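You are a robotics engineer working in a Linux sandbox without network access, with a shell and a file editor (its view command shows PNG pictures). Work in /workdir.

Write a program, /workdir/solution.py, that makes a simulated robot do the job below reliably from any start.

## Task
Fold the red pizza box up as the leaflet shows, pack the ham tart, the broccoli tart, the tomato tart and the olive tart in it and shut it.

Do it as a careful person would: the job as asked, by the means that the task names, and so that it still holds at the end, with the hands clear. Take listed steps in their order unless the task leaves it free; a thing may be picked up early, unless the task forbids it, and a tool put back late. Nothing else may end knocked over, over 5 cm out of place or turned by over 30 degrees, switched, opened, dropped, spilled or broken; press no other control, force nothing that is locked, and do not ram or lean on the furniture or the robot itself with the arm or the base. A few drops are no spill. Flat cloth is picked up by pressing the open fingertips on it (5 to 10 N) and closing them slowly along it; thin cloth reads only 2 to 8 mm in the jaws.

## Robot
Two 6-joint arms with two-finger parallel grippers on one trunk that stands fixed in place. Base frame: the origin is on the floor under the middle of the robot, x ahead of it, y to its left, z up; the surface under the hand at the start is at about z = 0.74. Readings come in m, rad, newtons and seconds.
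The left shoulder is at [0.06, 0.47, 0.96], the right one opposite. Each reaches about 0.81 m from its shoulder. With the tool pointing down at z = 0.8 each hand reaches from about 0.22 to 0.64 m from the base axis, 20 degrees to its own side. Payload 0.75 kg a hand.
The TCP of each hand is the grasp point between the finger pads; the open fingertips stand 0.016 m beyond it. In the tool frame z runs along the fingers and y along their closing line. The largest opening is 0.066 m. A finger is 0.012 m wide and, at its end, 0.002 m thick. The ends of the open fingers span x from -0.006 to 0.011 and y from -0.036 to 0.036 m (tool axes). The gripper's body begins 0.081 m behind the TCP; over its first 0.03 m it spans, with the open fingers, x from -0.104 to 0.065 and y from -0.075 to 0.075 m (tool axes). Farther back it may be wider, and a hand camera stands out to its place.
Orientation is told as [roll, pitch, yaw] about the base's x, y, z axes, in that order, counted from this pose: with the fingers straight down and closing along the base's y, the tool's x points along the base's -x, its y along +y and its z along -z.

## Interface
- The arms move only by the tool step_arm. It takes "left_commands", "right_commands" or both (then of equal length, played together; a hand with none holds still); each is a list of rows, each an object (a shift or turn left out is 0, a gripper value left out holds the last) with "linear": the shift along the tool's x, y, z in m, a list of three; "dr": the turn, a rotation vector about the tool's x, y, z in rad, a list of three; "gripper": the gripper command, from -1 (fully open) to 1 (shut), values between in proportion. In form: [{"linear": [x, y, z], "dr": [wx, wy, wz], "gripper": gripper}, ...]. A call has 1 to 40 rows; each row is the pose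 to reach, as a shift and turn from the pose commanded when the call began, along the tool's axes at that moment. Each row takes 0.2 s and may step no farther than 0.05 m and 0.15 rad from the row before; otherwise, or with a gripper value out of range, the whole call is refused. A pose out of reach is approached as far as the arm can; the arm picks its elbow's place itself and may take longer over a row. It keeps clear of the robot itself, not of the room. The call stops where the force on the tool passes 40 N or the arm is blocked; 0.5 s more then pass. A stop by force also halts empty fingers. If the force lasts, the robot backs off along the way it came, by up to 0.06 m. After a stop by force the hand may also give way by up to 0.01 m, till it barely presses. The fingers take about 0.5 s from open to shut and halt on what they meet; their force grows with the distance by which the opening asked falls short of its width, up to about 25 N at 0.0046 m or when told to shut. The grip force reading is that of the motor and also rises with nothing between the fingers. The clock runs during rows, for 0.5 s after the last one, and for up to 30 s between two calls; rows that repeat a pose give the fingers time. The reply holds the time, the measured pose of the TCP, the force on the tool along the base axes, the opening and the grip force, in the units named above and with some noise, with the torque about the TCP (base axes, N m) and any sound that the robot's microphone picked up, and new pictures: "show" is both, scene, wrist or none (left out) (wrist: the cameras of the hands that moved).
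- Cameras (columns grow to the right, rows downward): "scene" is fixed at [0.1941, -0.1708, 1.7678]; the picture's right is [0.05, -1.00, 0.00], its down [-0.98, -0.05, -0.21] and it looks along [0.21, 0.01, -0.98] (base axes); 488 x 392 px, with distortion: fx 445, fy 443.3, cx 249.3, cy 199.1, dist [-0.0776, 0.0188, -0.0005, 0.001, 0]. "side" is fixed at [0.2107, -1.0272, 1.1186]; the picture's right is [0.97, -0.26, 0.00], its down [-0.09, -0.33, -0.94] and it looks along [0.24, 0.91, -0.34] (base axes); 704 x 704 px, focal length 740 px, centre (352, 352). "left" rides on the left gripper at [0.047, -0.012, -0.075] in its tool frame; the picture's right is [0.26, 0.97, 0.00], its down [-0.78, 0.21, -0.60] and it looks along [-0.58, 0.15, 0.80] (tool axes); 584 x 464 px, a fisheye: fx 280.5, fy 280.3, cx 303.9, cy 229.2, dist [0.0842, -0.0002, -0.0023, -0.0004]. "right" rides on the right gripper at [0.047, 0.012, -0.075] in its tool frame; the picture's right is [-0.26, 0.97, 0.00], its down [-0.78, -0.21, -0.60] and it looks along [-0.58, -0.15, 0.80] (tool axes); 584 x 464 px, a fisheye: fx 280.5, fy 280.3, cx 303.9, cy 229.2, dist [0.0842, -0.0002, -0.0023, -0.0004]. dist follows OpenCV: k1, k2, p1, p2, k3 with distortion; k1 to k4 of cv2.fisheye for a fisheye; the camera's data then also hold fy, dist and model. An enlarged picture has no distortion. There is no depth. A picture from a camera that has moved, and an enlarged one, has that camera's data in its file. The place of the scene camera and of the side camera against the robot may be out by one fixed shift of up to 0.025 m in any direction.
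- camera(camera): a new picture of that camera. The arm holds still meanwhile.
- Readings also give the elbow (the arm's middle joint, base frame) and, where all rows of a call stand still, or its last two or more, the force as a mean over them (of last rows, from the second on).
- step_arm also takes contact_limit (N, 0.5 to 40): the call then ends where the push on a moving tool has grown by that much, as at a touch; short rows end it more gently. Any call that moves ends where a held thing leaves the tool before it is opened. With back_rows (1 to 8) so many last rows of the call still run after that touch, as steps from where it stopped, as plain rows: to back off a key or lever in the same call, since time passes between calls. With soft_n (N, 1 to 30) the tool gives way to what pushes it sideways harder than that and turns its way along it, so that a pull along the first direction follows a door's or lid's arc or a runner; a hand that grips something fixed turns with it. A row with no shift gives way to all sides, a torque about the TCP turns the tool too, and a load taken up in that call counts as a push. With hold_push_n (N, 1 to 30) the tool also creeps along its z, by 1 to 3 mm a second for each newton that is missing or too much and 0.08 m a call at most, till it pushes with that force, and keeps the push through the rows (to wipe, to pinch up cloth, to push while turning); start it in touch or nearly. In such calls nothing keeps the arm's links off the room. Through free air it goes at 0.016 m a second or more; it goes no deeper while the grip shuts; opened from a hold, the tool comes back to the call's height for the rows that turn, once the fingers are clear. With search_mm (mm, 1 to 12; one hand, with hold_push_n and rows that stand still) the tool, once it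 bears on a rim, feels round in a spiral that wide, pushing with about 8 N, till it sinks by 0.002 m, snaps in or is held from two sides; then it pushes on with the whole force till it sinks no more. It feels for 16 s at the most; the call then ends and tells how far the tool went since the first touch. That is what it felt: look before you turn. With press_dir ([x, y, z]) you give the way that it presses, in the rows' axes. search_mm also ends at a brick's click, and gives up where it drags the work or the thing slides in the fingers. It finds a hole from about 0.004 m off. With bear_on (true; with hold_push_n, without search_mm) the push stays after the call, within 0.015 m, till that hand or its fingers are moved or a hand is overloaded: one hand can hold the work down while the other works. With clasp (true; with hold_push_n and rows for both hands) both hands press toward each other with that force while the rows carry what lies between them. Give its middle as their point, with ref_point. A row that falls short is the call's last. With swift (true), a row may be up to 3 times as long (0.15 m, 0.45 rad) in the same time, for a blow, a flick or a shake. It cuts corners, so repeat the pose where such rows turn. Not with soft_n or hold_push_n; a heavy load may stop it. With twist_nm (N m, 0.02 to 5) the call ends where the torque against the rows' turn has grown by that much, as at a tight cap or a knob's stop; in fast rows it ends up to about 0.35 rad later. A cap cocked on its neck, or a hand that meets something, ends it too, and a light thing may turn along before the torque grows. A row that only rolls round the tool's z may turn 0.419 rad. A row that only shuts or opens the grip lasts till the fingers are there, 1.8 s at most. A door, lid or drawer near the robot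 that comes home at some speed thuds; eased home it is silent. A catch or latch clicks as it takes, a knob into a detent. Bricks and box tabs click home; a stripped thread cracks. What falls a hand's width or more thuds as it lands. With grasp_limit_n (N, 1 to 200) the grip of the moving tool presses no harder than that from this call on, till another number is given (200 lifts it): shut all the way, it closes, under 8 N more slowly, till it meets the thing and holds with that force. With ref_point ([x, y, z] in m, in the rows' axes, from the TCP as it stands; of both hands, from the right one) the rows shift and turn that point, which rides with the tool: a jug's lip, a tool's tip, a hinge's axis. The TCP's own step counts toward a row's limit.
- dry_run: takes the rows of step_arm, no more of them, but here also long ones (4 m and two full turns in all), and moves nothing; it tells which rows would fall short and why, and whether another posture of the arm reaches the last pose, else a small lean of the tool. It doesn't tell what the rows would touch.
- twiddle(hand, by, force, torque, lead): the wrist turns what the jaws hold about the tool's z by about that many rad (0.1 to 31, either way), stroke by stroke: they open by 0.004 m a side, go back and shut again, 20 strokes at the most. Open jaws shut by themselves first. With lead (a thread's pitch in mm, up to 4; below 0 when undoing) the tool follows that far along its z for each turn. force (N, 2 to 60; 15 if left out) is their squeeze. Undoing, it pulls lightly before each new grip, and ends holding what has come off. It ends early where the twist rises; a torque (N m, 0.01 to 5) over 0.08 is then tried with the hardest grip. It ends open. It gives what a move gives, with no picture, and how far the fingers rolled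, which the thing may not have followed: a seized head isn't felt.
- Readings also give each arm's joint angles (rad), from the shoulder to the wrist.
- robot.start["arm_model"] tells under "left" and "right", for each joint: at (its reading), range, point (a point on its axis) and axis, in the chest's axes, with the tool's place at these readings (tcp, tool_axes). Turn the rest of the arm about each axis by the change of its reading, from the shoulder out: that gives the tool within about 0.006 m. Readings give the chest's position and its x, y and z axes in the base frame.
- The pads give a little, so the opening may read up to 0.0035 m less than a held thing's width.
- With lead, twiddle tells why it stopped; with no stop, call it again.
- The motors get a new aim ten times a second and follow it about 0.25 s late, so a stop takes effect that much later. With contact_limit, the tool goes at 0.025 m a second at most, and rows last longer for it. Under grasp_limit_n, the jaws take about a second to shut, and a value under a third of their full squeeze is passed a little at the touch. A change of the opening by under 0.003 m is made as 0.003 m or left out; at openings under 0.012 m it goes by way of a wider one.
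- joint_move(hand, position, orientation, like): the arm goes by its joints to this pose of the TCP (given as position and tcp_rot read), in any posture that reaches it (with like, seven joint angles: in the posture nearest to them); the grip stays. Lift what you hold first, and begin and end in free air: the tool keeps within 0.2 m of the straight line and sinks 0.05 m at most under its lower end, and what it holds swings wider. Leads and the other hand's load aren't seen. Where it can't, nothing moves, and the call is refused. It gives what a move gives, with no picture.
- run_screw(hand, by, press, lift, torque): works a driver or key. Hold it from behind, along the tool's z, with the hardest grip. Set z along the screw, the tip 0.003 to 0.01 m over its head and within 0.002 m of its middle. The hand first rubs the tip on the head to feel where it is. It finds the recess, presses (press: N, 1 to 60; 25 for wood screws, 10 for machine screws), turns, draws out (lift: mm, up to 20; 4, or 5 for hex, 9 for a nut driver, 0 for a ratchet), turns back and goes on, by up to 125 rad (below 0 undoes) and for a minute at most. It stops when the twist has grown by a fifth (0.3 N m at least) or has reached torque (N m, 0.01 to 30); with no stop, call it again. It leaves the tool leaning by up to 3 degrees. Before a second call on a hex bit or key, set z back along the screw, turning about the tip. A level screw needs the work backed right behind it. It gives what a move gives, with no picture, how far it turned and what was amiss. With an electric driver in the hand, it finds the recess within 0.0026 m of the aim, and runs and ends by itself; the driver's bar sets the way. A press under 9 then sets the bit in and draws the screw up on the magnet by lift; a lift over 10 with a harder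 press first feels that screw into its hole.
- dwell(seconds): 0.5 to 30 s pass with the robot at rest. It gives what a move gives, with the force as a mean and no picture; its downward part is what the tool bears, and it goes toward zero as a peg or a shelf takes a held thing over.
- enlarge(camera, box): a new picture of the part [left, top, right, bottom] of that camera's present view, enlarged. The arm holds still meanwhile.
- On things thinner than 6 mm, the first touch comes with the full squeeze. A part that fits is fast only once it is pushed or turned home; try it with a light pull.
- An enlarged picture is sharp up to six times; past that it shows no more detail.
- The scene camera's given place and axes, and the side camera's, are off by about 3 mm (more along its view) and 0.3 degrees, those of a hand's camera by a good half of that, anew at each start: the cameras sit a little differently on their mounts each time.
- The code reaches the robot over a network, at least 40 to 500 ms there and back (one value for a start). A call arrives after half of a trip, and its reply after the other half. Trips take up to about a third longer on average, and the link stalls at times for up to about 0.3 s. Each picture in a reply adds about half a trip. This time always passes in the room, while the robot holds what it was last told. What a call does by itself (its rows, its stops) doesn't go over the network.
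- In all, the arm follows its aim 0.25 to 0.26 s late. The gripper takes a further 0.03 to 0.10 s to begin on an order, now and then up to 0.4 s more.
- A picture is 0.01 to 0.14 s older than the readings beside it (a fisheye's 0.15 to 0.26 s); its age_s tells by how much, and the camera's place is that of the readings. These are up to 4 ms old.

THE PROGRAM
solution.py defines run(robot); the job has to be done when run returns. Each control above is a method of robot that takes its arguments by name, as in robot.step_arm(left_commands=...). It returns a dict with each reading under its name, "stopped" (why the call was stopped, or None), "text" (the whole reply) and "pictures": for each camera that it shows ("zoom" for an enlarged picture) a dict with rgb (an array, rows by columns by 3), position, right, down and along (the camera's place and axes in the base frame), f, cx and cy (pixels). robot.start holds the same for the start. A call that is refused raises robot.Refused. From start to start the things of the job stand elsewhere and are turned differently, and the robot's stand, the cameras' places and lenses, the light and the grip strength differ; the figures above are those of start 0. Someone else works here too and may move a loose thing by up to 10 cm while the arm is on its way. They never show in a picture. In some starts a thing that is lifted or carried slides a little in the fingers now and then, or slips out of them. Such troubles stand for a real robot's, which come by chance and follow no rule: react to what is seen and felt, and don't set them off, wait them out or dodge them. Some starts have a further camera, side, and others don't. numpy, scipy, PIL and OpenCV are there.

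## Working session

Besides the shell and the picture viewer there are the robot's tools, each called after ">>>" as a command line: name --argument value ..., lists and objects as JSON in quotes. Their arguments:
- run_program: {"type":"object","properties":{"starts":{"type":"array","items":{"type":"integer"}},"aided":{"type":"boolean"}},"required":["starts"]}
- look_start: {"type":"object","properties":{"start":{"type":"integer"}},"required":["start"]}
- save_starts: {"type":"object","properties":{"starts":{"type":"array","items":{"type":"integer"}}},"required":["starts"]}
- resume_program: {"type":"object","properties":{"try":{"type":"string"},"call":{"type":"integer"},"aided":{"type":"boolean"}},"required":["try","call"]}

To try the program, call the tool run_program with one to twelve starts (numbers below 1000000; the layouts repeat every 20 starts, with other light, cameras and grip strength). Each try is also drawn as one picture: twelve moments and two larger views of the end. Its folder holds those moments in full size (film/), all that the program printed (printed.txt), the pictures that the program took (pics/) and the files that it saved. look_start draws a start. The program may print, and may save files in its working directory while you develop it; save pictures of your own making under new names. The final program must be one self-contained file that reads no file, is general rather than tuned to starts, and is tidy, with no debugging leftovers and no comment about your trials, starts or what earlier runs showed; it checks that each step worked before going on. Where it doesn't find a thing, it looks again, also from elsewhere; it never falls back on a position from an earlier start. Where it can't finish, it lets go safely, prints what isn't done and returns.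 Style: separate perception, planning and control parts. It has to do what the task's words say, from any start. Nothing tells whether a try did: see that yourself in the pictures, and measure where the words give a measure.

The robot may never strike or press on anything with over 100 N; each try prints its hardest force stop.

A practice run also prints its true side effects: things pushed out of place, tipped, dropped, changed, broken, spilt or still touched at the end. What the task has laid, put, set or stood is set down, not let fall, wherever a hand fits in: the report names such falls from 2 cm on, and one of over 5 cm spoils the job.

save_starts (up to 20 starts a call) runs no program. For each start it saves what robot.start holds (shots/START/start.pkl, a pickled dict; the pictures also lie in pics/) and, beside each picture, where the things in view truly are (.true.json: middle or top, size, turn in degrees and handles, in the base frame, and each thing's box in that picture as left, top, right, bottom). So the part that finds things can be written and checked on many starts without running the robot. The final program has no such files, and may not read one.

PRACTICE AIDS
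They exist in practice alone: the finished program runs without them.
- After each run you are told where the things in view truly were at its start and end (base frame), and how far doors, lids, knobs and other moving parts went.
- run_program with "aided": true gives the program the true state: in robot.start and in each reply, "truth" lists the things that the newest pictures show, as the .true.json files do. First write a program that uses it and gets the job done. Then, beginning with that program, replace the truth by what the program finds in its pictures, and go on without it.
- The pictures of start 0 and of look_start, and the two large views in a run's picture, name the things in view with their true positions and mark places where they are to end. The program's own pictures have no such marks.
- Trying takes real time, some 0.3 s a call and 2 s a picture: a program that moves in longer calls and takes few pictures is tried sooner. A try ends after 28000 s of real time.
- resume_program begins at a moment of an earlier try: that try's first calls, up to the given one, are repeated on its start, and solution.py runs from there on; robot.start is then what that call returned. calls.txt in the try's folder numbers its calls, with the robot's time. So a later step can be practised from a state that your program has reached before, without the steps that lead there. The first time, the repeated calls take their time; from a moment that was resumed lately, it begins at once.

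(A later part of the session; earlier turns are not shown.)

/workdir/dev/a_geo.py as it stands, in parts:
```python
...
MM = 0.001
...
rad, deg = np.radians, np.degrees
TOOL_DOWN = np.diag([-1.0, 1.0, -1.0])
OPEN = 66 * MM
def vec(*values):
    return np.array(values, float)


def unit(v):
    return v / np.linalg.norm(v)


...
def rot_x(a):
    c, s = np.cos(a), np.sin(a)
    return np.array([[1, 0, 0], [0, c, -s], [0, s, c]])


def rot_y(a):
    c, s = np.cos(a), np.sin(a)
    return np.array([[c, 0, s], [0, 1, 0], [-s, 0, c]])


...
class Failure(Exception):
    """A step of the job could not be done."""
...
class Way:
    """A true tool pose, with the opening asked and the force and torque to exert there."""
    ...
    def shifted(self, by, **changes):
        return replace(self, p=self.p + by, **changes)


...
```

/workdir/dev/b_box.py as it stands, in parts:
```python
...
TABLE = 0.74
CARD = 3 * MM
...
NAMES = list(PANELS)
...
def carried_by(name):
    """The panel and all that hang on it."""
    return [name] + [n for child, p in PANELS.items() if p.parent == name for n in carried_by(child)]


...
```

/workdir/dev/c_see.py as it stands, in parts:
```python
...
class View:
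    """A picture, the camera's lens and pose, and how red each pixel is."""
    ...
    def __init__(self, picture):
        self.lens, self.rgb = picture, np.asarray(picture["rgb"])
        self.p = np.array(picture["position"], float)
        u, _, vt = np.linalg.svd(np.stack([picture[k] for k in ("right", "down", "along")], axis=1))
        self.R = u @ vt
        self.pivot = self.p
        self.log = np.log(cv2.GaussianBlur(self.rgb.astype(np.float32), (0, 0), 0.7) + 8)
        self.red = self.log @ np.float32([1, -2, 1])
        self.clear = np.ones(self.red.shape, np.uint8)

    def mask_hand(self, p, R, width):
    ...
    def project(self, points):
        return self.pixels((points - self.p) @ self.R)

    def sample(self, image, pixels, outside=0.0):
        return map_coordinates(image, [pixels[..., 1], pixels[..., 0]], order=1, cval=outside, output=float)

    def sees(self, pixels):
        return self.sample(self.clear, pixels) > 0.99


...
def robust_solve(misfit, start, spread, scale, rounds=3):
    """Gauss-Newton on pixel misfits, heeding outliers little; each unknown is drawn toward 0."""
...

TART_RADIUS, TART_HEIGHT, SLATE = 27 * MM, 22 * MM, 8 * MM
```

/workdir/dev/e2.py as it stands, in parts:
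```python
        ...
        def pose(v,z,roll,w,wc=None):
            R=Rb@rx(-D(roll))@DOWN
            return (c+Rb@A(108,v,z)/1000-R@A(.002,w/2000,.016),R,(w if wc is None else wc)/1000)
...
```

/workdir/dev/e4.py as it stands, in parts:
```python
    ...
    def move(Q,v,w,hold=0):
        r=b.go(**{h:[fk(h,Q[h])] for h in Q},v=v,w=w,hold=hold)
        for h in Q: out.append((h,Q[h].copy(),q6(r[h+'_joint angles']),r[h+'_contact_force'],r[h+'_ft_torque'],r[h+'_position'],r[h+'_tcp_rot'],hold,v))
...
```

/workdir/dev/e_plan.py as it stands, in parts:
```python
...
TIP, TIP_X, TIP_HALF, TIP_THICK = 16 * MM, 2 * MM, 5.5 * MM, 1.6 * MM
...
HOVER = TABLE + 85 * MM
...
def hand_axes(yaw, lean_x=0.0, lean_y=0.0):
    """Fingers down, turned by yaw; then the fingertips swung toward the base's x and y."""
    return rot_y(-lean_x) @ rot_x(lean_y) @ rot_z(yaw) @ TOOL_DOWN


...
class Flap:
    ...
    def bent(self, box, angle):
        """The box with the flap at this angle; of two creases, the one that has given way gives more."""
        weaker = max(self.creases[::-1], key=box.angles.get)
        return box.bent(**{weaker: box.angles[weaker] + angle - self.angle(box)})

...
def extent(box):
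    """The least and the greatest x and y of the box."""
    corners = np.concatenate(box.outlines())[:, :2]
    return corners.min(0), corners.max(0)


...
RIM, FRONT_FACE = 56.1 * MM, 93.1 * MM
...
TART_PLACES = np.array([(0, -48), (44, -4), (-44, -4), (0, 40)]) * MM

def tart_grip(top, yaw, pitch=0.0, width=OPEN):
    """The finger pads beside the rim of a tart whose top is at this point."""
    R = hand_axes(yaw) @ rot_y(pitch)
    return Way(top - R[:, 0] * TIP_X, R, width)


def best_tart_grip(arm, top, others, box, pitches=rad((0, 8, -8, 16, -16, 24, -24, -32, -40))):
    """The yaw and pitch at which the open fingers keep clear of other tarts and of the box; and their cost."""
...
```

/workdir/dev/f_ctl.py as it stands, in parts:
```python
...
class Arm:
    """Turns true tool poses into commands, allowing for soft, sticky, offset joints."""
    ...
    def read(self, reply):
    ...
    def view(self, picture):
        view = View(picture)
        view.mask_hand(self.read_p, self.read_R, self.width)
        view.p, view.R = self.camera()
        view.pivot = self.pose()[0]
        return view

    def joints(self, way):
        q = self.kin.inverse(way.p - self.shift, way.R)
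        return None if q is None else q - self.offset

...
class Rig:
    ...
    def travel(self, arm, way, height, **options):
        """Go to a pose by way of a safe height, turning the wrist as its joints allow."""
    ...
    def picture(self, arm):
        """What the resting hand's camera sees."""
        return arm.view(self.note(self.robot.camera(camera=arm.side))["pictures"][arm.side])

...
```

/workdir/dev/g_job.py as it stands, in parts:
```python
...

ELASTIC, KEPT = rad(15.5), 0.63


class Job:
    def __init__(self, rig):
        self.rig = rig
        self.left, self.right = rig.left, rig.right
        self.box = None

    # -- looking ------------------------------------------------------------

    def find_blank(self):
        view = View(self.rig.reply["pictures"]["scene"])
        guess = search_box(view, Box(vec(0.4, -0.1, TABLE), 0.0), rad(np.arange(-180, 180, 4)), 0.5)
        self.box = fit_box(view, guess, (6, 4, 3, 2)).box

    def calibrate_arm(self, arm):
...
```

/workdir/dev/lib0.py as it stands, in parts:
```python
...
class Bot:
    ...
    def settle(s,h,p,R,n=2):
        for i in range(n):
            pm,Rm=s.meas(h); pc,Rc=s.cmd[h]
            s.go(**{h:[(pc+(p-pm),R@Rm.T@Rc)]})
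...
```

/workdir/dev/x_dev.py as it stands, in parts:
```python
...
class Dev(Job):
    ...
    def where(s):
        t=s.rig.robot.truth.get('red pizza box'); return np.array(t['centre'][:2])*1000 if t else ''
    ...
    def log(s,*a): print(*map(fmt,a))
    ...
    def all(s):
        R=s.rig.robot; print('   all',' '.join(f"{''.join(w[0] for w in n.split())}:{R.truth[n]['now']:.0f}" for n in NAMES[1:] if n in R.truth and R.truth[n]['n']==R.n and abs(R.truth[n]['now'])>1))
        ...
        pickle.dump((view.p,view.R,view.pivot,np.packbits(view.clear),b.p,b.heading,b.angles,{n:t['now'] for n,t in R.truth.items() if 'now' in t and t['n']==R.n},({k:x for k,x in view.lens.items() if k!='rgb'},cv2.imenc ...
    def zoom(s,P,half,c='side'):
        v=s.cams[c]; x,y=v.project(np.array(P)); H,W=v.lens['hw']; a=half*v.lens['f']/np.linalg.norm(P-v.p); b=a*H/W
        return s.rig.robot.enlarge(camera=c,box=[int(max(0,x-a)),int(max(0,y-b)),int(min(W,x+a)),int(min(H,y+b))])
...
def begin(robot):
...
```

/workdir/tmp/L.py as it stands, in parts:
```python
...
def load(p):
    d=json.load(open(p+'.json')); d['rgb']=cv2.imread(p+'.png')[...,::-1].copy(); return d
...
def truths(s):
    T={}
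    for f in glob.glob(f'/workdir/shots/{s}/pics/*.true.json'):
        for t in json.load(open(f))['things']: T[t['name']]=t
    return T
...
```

```bash
cd /workdir; python3 - <<'E'
s=open('dev/c_see.py').read()
s=s.replace("        self.red = self.log @ np.float32([1, -2, 1])\n","        self.red = self.log @ np.float32([1, -2, 1])\n        self.yellow = self.log @ np.float32([0, 1, -1])\n")
s=s[:s.index('TART_RADIUS, TART_HEIGHT')]+'''TART_RADIUS, TART_HEIGHT, SLATE = 27 * MM, 22 * MM, 8 * MM
TART_TOP = TABLE + TART_HEIGHT + SLATE / 2
TOPPINGS = {"ham": (-0.1, -0.7, 0.7), "broccoli": (-0.7, -0.35, -0.6),
            "tomato": (-0.1, -0.85, -0.5), "olive": (-0.67, -0.67, -0.3)}


@dataclass
class Tart:
    """The middle of a tart's top, its topping, and how clearly it showed (0 to 1)."""

    top: np.ndarray
    name: str
    clarity: float


def ring(count):
    angles = np.arange(count) * 2 * np.pi / count
    return np.stack([np.cos(angles), np.sin(angles), np.zeros(count)], axis=1)


def disc(radius, step):
    x, y = np.meshgrid(*[np.arange(-radius, radius + step / 2, step)] * 2)
    return np.stack([x, y, np.zeros_like(x)], axis=-1)[np.hypot(x, y) <= radius]


def yellow_discs(view):
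    """Places within the arms' reach where a patch of a tart's size is yellower than all round it."""
    cell = 2 * MM
    x, y = np.meshgrid(np.arange(0.16, 0.76, cell), np.arange(-0.46, 0.44, cell))
    grid = np.stack([x, y, np.full_like(x, TART_TOP)], axis=-1)
    pixels = view.project(grid)
    yellow = cv2.GaussianBlur(view.sample(view.yellow, pixels), (0, 0), 1)
    inner, outer = (np.where(view.sees(pixels), image, np.nan) for image in (cv2.dilate(yellow, None), yellow))

    def at(image, offset):
        return np.roll(image, -np.round(offset[1::-1] / cell).astype(int), axis=(0, 1))

    score = np.mean([np.nan_to_num(np.clip(at(inner, 19 * MM * d) - at(outer, 33 * MM * d), -0.1, 0.2))
                     for d in ring(16)], axis=0)
    score = cv2.GaussianBlur(score, (0, 0), 2)
    return grid[(score == cv2.dilate(score, np.ones((31, 31)))) & (score > 0.08)]


def fit_tart(view, guess):
    """Fit a circle, which may lean, to the crust's rim; then tell the topping by its colour against the filling."""
    def state(x):
        return vec(guess[0], guess[1], TART_TOP) + x[:3], rot_x(x[3]) @ rot_y(x[4])

    def misfit(x):
        top, R = state(x)
        hits = view.p + rays * ((top - view.p) @ R[:, 2] / (rays @ R[:, 2]))[:, None]
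        return (np.linalg.norm(hits - top, axis=1) - TART_RADIUS) / MM

    x, spokes = np.zeros(5), ring(60)
    for reach in (10, 6, 4):
        top, R = state(x)
        radii = TART_RADIUS + np.arange(-reach - 2, reach + 2.1, 0.5) * MM
        points = top + (spokes[:, None] * radii[:, None]) @ R.T
        pixels = view.project(points)
        yellow = np.where(view.sees(pixels), view.sample(view.yellow, pixels), np.nan)
        steps = np.nan_to_num(sum(yellow[:, k:k - 8] - yellow[:, k + 5:len(radii) + k - 3] for k in range(4)) / 4)
        found = steps.max(1) > 0.08
        rays = points[np.arange(len(spokes)), steps.argmax(1) + 4][found] - view.p
        x, _ = robust_solve(misfit, x, vec(0.02, 0.02, 3 * MM, 0.15, 0.15), reach / 2.5)
    top, R = state(x)
    pixels = view.project(top + disc(17 * MM, MM) @ R.T)
    colours = np.stack([view.sample(view.log[..., k], pixels) for k in range(3)], axis=1)
    colours -= np.median(colours[colours[:, 1] >= np.percentile(colours[:, 1], 70)], axis=0)
    strength = np.linalg.norm(colours, axis=1)
    topping = colours[strength >= np.percentile(strength, 85)].mean(0)
    name = max(TOPPINGS, key=lambda name: topping @ unit(vec(*TOPPINGS[name])))
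    clarity = (np.abs(misfit(x)) < 2).sum() / len(spokes) * min(1.0, np.linalg.norm(topping) / 0.2)
    tart = Tart(top, name, clarity)
    tart.topping = topping
    return tart


def see_tarts(view):
    """The tarts in a picture, the clearest first."""
    tarts = [fit_tart(view, guess) for guess in yellow_discs(view)]
    return sorted((tart for tart in tarts if tart.clarity > 0.5), key=lambda tart: -tart.clarity)


def bareness(view, spot):
    """How much the colour varies round a spot of the table: little where nothing lies and no edge runs."""
    pixels = view.project(spot + disc(48 * MM, 4 * MM))
    if not view.sees(pixels).all():
        return np.inf
    return np.ptp(np.percentile(view.sample(view.yellow, pixels), (3, 97))) + view.sample(view.red, pixels).max()


'''
open('dev/c_see.py','w').write(s)
E
cat > tmp/t9.py <<'E'
exec(open('/workdir/tmp/L.py').read())
D={n:[] for n in TOPPINGS}; t0=time.time()
for s in range(20):
  T=truths(s); out=str(s)
  for c in ('scene','left'):
    v=View(load(f'shots/{s}/pics/000_{c}')); out+=' |'
    if c=='left': st=pickle.load(open(f'shots/{s}/start.pkl','rb')); v=Arm('left',st).view(st['pictures']['left'])
    for t in see_tarts(v):
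        d={n:np.linalg.norm(t.top[:2]-T[n+' tart']['centre'][:2]) for n in TOPPINGS}; n=min(d,key=d.get)
        if d[n]<.04: D[n].append(unit(t.topping)); out+=f" {n[0]}{'' if n==t.name else '>'+t.name[0].upper()}{t.clarity*100:.0f}"
        else: out+=f' X{t.name[0]}{t.clarity*100:.0f}@{t.top[0]:.2f},{t.top[1]:.2f}'
  print(out)
print((time.time()-t0)/40)
for n in D: print(n,np.median(D[n],0).round(2).tolist(),np.std(D[n],0).round(2).tolist())
E
python3 tmp/t9.py
```

```text
0 | o>B80 t65 b62 | t88 b78 h70 Xo62@0.39,0.43
1 | Xb88@0.36,0.43 o>B75 b>T55 h>T52 | h90 t85 b83 Xo62@0.36,0.40
2 | o>B88 t67 Xh53@0.61,0.39 b52 | o90 t88 h>O72
3 | t82 b60 o>B57 | o>B93 b93 h>T93 t88
4 | t92 o>B72 | t85 h78 b63
5 | b83 o>B83 h>T62 | b97 h93 t70 o62
6 | b70 t58 o>B57 h>T52 | t87 b83 h>O77 o65
7 | o>B78 t>O75 h>O75 b70 | t92 h70 o55 b53
8 | t85 b63 h>T57 | h>T90 t88 b87 Xh83@0.44,0.39
9 | b97 t82 | b98 h90 t85 Xo72@0.38,0.43
10 | b95 t85 o>B77 h>O77 | b87 t82 h78
11 | b82 o>B78 t78 h>T53 | b95 t95 h80
12 | o>B93 t92 b75 | o90 b88 h83 t82 Xo60@0.35,0.44
13 | | h>O90 t85 b68 Xo55@0.37,0.43
14 | t75 h>T60 o>B53 | t95 b92 o>B72
15 | o>B83 b82 h>T62 t52 | t90 h88 b75 o>B70
16 | b60 h>T55 |
17 | b67 | t83 h80
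18 | o>B85 t85 b65 Xb52@0.25,0.38 | o90 t87 b80 h72
19 | b92 | h88 b87 t68
0.08602710366249085
ham [-0.26, -0.68, 0.11] [0.11, 0.15, 0.61]
broccoli [-0.52, -0.37, -0.77] [0.11, 0.02, 0.07]
tomato [-0.1, -0.82, -0.56] [0.06, 0.06, 0.09]
olive [-0.47, -0.55, -0.69] [0.09, 0.05, 0.13]
```

```bash
cd /workdir; python3 - <<'E'
s=open('dev/e_plan.py').read()
s=s.replace('''def tart_grip(''','''def survey_way(x, y, yaw, lean=0.0):
    return Way(vec(x, y, TABLE + 0.23), hand_axes(rad(yaw), 0.0, rad(lean)))


SURVEYS = [("left", survey_way(0.45, 0.12, -90)), ("left", survey_way(0.47, 0.25, -90)),
           ("left", survey_way(0.43, 0.04, -90, -15)), ("left", survey_way(0.30, 0.12, 0)),
           ("right", survey_way(0.42, -0.13, 90))]
RELAY_SURVEY = survey_way(0.33, 0.03, -90)
RELAY_SPOTS = [vec(x, y, TABLE) for x in np.arange(0.26, 0.45, 0.02) for y in np.arange(-0.08, 0.11, 0.02)]


def tart_grip(''')
open('dev/e_plan.py','w').write(s)
s=open('dev/g_job.py').read().rstrip()+'''

    # -- packing ------------------------------------------------------------

    def park(self, arm):
        way = Way(vec(0.33, 0.27 if arm is self.left else -0.30, TABLE + 0.27), TOOL_DOWN)
        if np.linalg.norm(arm.goal.p - way.p) > 0.02:
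            self.rig.travel(arm, way, way.p[2], hold=0)

    def use(self, arm):
        """Make room for this arm."""
        self.park(self.right if arm is self.left else self.left)
        return arm

    def in_tray(self, tart):
        return np.abs((tart.top - self.box.p) @ self.box.R)[:2].max() < 85 * MM

    def note_tarts(self, view):
        """Remember the tarts in a picture, in place of older sightings of the same spots."""
        seen = see_tarts(view)
        self.saw_tarts(view, seen)
        self.tarts = seen + [old for old in self.tarts if all(np.linalg.norm(old.top - new.top) > 45 * MM for new in seen)]
        return seen

    def plan_pick(self, tart):
        """The arm to take a tart, its grip, and whether it can carry the tart straight into the box."""
        others = [other.top for other in self.tarts if np.linalg.norm(other.top - tart.top) > 45 * MM]
        grip, cost = best_tart_grip(self.right, tart.top, others, self.box, rad((0, 8, -8, -16)))
        if cost < 2.5:
            return self.right, grip, True
        plans = {arm: best_tart_grip(arm, tart.top, others, self.box) for arm in (self.left, self.right)}
        arm = min(plans, key=lambda arm: plans[arm][1])
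        if plans[arm][1] > 100:
            raise Failure(f"the {tart.name} tart is out of reach")
        return arm, plans[arm][0], False

    def inspect(self, tart):
        """Hover over a tart, ready to take it; returns it as seen from there, or None if it is gone."""
        arm, grip, _ = self.plan_pick(tart)
        self.rig.travel(self.use(arm), tart_grip(tart.top, *grip).shifted(Z * 60 * MM), HOVER + TIP)
        self.tarts = [other for other in self.tarts if other is not tart]
        near = [seen for seen in self.note_tarts(self.rig.picture(arm)) if np.linalg.norm(seen.top - tart.top) < 25 * MM]
        return near[0] if near else None

    def find_tart(self, name):
        """Look for a tart from one place after another; any on the side table beyond the group is not ours."""
        for doubtful in (False, True):
            for side, way in SURVEYS:
                arm = self.use(self.rig.arms[side])
                self.rig.travel(arm, way, way.p[2])
                for tart in self.note_tarts(self.rig.picture(arm)):
                    if (tart.name == name or doubtful and not self.in_tray(tart)) and tart.top[1] < self.table_end:
                        tart = self.inspect(tart)
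                        if tart and tart.name == name:
                            return tart
        raise Failure(f"the {name} tart is nowhere to be seen")

    def relay_spot(self):
        """A bare place that both hands reach, at the height of a tart's top."""
        self.rig.travel(self.use(self.left), RELAY_SURVEY, RELAY_SURVEY.p[2])
        view = self.rig.picture(self.left)
        self.note_tarts(view)

        def cost(spot):
            room = min([np.linalg.norm((tart.top - spot)[:2]) for tart in self.tarts] + [spot[1] - extent(self.box)[1][1]])
            reach = max(np.linalg.norm((spot - arm.kin.shoulder)[:2]) for arm in (self.left, self.right))
            return bareness(view, spot) + 30 * max(0.0, 0.085 - room) + 4 * max(0.0, reach - 0.57) + abs(spot[0] - 0.32)

        spot = min(RELAY_SPOTS, key=cost)
        on_slate = view.sample(view.yellow, view.project(spot + disc(20 * MM, 4 * MM))).mean() < 0.13
        return spot + Z * (TART_HEIGHT + SLATE * on_slate)

    def move_tart(self, tart, spot):
        """Take a tart lightly and set it down with its top at a spot; False if it was missed or lost."""
        rig = self.rig
        arm, (yaw, pitch), direct = self.plan_pick(tart)
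        top = vec(*tart.top[:2], np.clip(tart.top[2], TABLE + TART_HEIGHT, TABLE + TART_HEIGHT + SLATE) - MM)
        take = tart_grip(top, yaw, pitch)
        others = [other.top for other in self.tarts if other is not tart]
        grip, _ = best_tart_grip(arm, spot, others, self.box, [0.0 if direct else pitch])
        put = tart_grip(spot - Z * 3 * MM, *grip, width=0.0)
        rig.travel(self.use(arm), take.shifted(Z * 35 * MM), top[2] + 50 * MM)
        rig.settle(arm)
        held = rig.move(arm, [take], speed=0.008)
        if held:
            rig.move(arm, [replace(take, width=0.0)], hold=8, grasp_limit_n=TART_GRIP)
            held = arm.width > 1.5 * TART_RADIUS
        self.log("take", tart.name, arm.side, deg(yaw), deg(pitch), (arm.pose()[0] - take.p) * 1000, arm.width * 1000, arm.grip_force)
        if held:
            height = TABLE + TART_HEIGHT + (RIM + 12 * MM if direct or self.in_tray(tart) else 45 * MM)
            held = rig.travel(arm, put.shifted(Z * (height - put.p[2])), height) and arm.width > 1.5 * TART_RADIUS
        if held:
            rig.settle(arm)
            held = rig.move(arm, [put.shifted(Z * 12 * MM)], speed=0.014, hold=0) and rig.move(arm, [put], speed=0.004)
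        self.log("put", held, (arm.pose()[0] - put.p) * 1000, arm.width * 1000)
        rig.move(arm, [replace(arm.goal, width=OPEN)], hold=3)
        rig.move(arm, [arm.goal.shifted(Z * 80 * MM)], speed=0.014, grasp_limit_n=200)
        self.tarts = [other for other in self.tarts if other is not tart]
        return held

    def pack_tart(self, name):
        """Bring a tart into the box, if need be by way of a place where the right hand can take it over."""
        tart = None
        for _ in range(8):
            tart = tart or self.find_tart(name)
            if self.plan_pick(tart)[2]:
                others = [other.top for other in self.tarts if other is not tart]
                places = [self.box.at(*place, CARD + TART_HEIGHT) for place in TART_PLACES]
                spot = max(places, key=lambda place: min([np.linalg.norm(place - top) for top in others] + [56 * MM]))
            else:
                spot = self.relay_spot()
                tart = self.inspect(tart)
            if tart and self.move_tart(tart, spot):
                tart = self.inspect(Tart(spot, name, 0.0))
                if tart and self.in_tray(tart):
                    return
            else:
                tart = None
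        raise Failure(f"the {name} tart could not be packed")


'''
s=s.replace("ELASTIC, KEPT = rad(15.5), 0.63","ELASTIC, KEPT = rad(15.5), 0.63\nTART_GRIP = 3.5").replace("        self.box = None\n","        self.box = None\n        self.tarts = []\n")
open('dev/g_job.py','w').write(s)
s=open('dev/x_dev.py').read()
s=s.replace("    def zoom(","""    def dump(s,view,name,*more):
        pickle.dump((view.p,view.R,view.pivot,np.packbits(view.clear),*more,({k:x for k,x in view.lens.items() if k!='rgb'},cv2.imencode('.png',view.rgb)[1])),open(f'{name}{s.rig.robot.n:03d}.pkl','wb'))
    def saw_tarts(s,view,seen):
        R=s.rig.robot; T={n.split()[0]:t for n,t in R.truth.items() if n.endswith('tart')}; out=''
        for t in seen:
            d={n:t.top-q['centre']-Z*.011 for n,q in T.items()}; n=min(d,key=lambda n:np.linalg.norm(d[n])) if d else None
            if n and np.linalg.norm(d[n])<.03:
                out+=f" {n[0]}{'' if n==t.name else '>'+t.name[0].upper()}{t.clarity*100:.0f}{(d[n]*1000).round().astype(int).tolist()}".replace(', ',',')
                if s.cheat: t.name=n
            else: out+=f' X{t.name[0]}{t.clarity*100:.0f}@{t.top[0]:.2f},{t.top[1]:.2f}'
        print(f'  tarts#{R.n}',out); s.dump(view,'tart',T)
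    def zoom(""")
open('dev/x_dev.py','w').write(s)
E
cat > dev/e24.py <<'E'
def run(robot):
    j=begin(robot); j.find_blank(); j.calibrate_arm(j.use(j.right)); j.calibrate_arm(j.use(j.left)); j.table_end=.33
    j.box=j.box.bent(**{n:rad(90) for n in NAMES[1:] if n not in carried_by('back wall')})
    try:
        for n in TOPPINGS: j.pack_tart(n)
    except Failure as e: print('FAIL',e)
E
./mk e24.py; python3 - <<'E'
exec(open('/workdir/tmp/L.py').read())
st=pickle.load(open(f'shots/0/start.pkl','rb')); A={h:Arm(h,st) for h in ('left','right')}
for h,w in SURVEYS+[('left',RELAY_SURVEY)]: print(h,A[h].joints(w),w.R[:,0])
print([(np.array(pickle.load(open(f'shots/{s}/start.pkl','rb'))[h+'_position'])*100).round().astype(int).tolist() for h in A for s in range(0,20)])
E
```

```text
left [ 0.7  0.6  0.9 -0.   1.6 -0.8] [-0.  1.  0.]
left [ 0.5  0.4  1.3 -0.   1.4 -1.1] [-0.  1.  0.]
left [ 0.8  0.6  0.9  0.2  1.4 -0.8] [-0.   1.  -0.3]
left [ 1.   0.2  1.5 -0.   1.3  1. ] [-1.  0.  0.]
right [ 0.8  0.5  1.2  0.   1.5 -0.8] [-0. -1.  0.]
left [ 1.   0.6  1.  -0.   1.5 -0.6] [-0.  1.  0.]
[[33, 13, 99], [34, 10, 102], [28, 9, 105], [33, 13, 104], [32, 15, 103], [34, 9, 100], [32, 15, 106], [39, 16, 98], [35, 5, 103], [35, 1, 102], [37, 19, 101], [38, 18, 98], [28, 5, 105], [33, 13, 99], [27, 11, 107], [36, 21, 103], [35, 68, 101], [36, 22, 107], [36, 21, 106], [34, 11, 104], [33, -13, 99], [35, -23, 103], [42, -26, 99], [33, -12, 99], [33, -13, 103], [43, -23, 98], [32, -15, 102], [28, -7, 107], [37, -34, 97], [44, -33, 103], [34, -11, 104], [34, -10, 98], [44, -26, 100], [37, -20, 102], [28, -9, 106], [38, -18, 101], [41, -26, 100], [28, -7, 103], [33, -13, 102], [37, -19, 99]]
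```

```bash
cd /workdir && wc -l dev/*.py
```

```text
   143 dev/a_geo.py
   149 dev/b_box.py
   327 dev/c_see.py
    23 dev/cal0.py
    17 dev/e1.py
    26 dev/e10.py
     3 dev/e11.py
     8 dev/e12.py
    10 dev/e13.py
    19 dev/e14.py
    10 dev/e15.py
    34 dev/e16.py
     8 dev/e17.py
     7 dev/e18.py
    36 dev/e19.py
    22 dev/e2.py
    15 dev/e20.py
    44 dev/e21.py
    29 dev/e22.py
    13 dev/e23.py
     6 dev/e24.py
    16 dev/e3.py
    22 dev/e4.py
    19 dev/e5.py
    13 dev/e6.py
    23 dev/e7.py
    16 dev/e8.py
    26 dev/e9.py
   404 dev/e_plan.py
   185 dev/f_ctl.py
   320 dev/g_job.py
    33 dev/kin0.py
    70 dev/lib0.py
    11 dev/mont.py
    31 dev/pin0.py
    59 dev/vis0.py
    64 dev/x_dev.py
  2261 total
```

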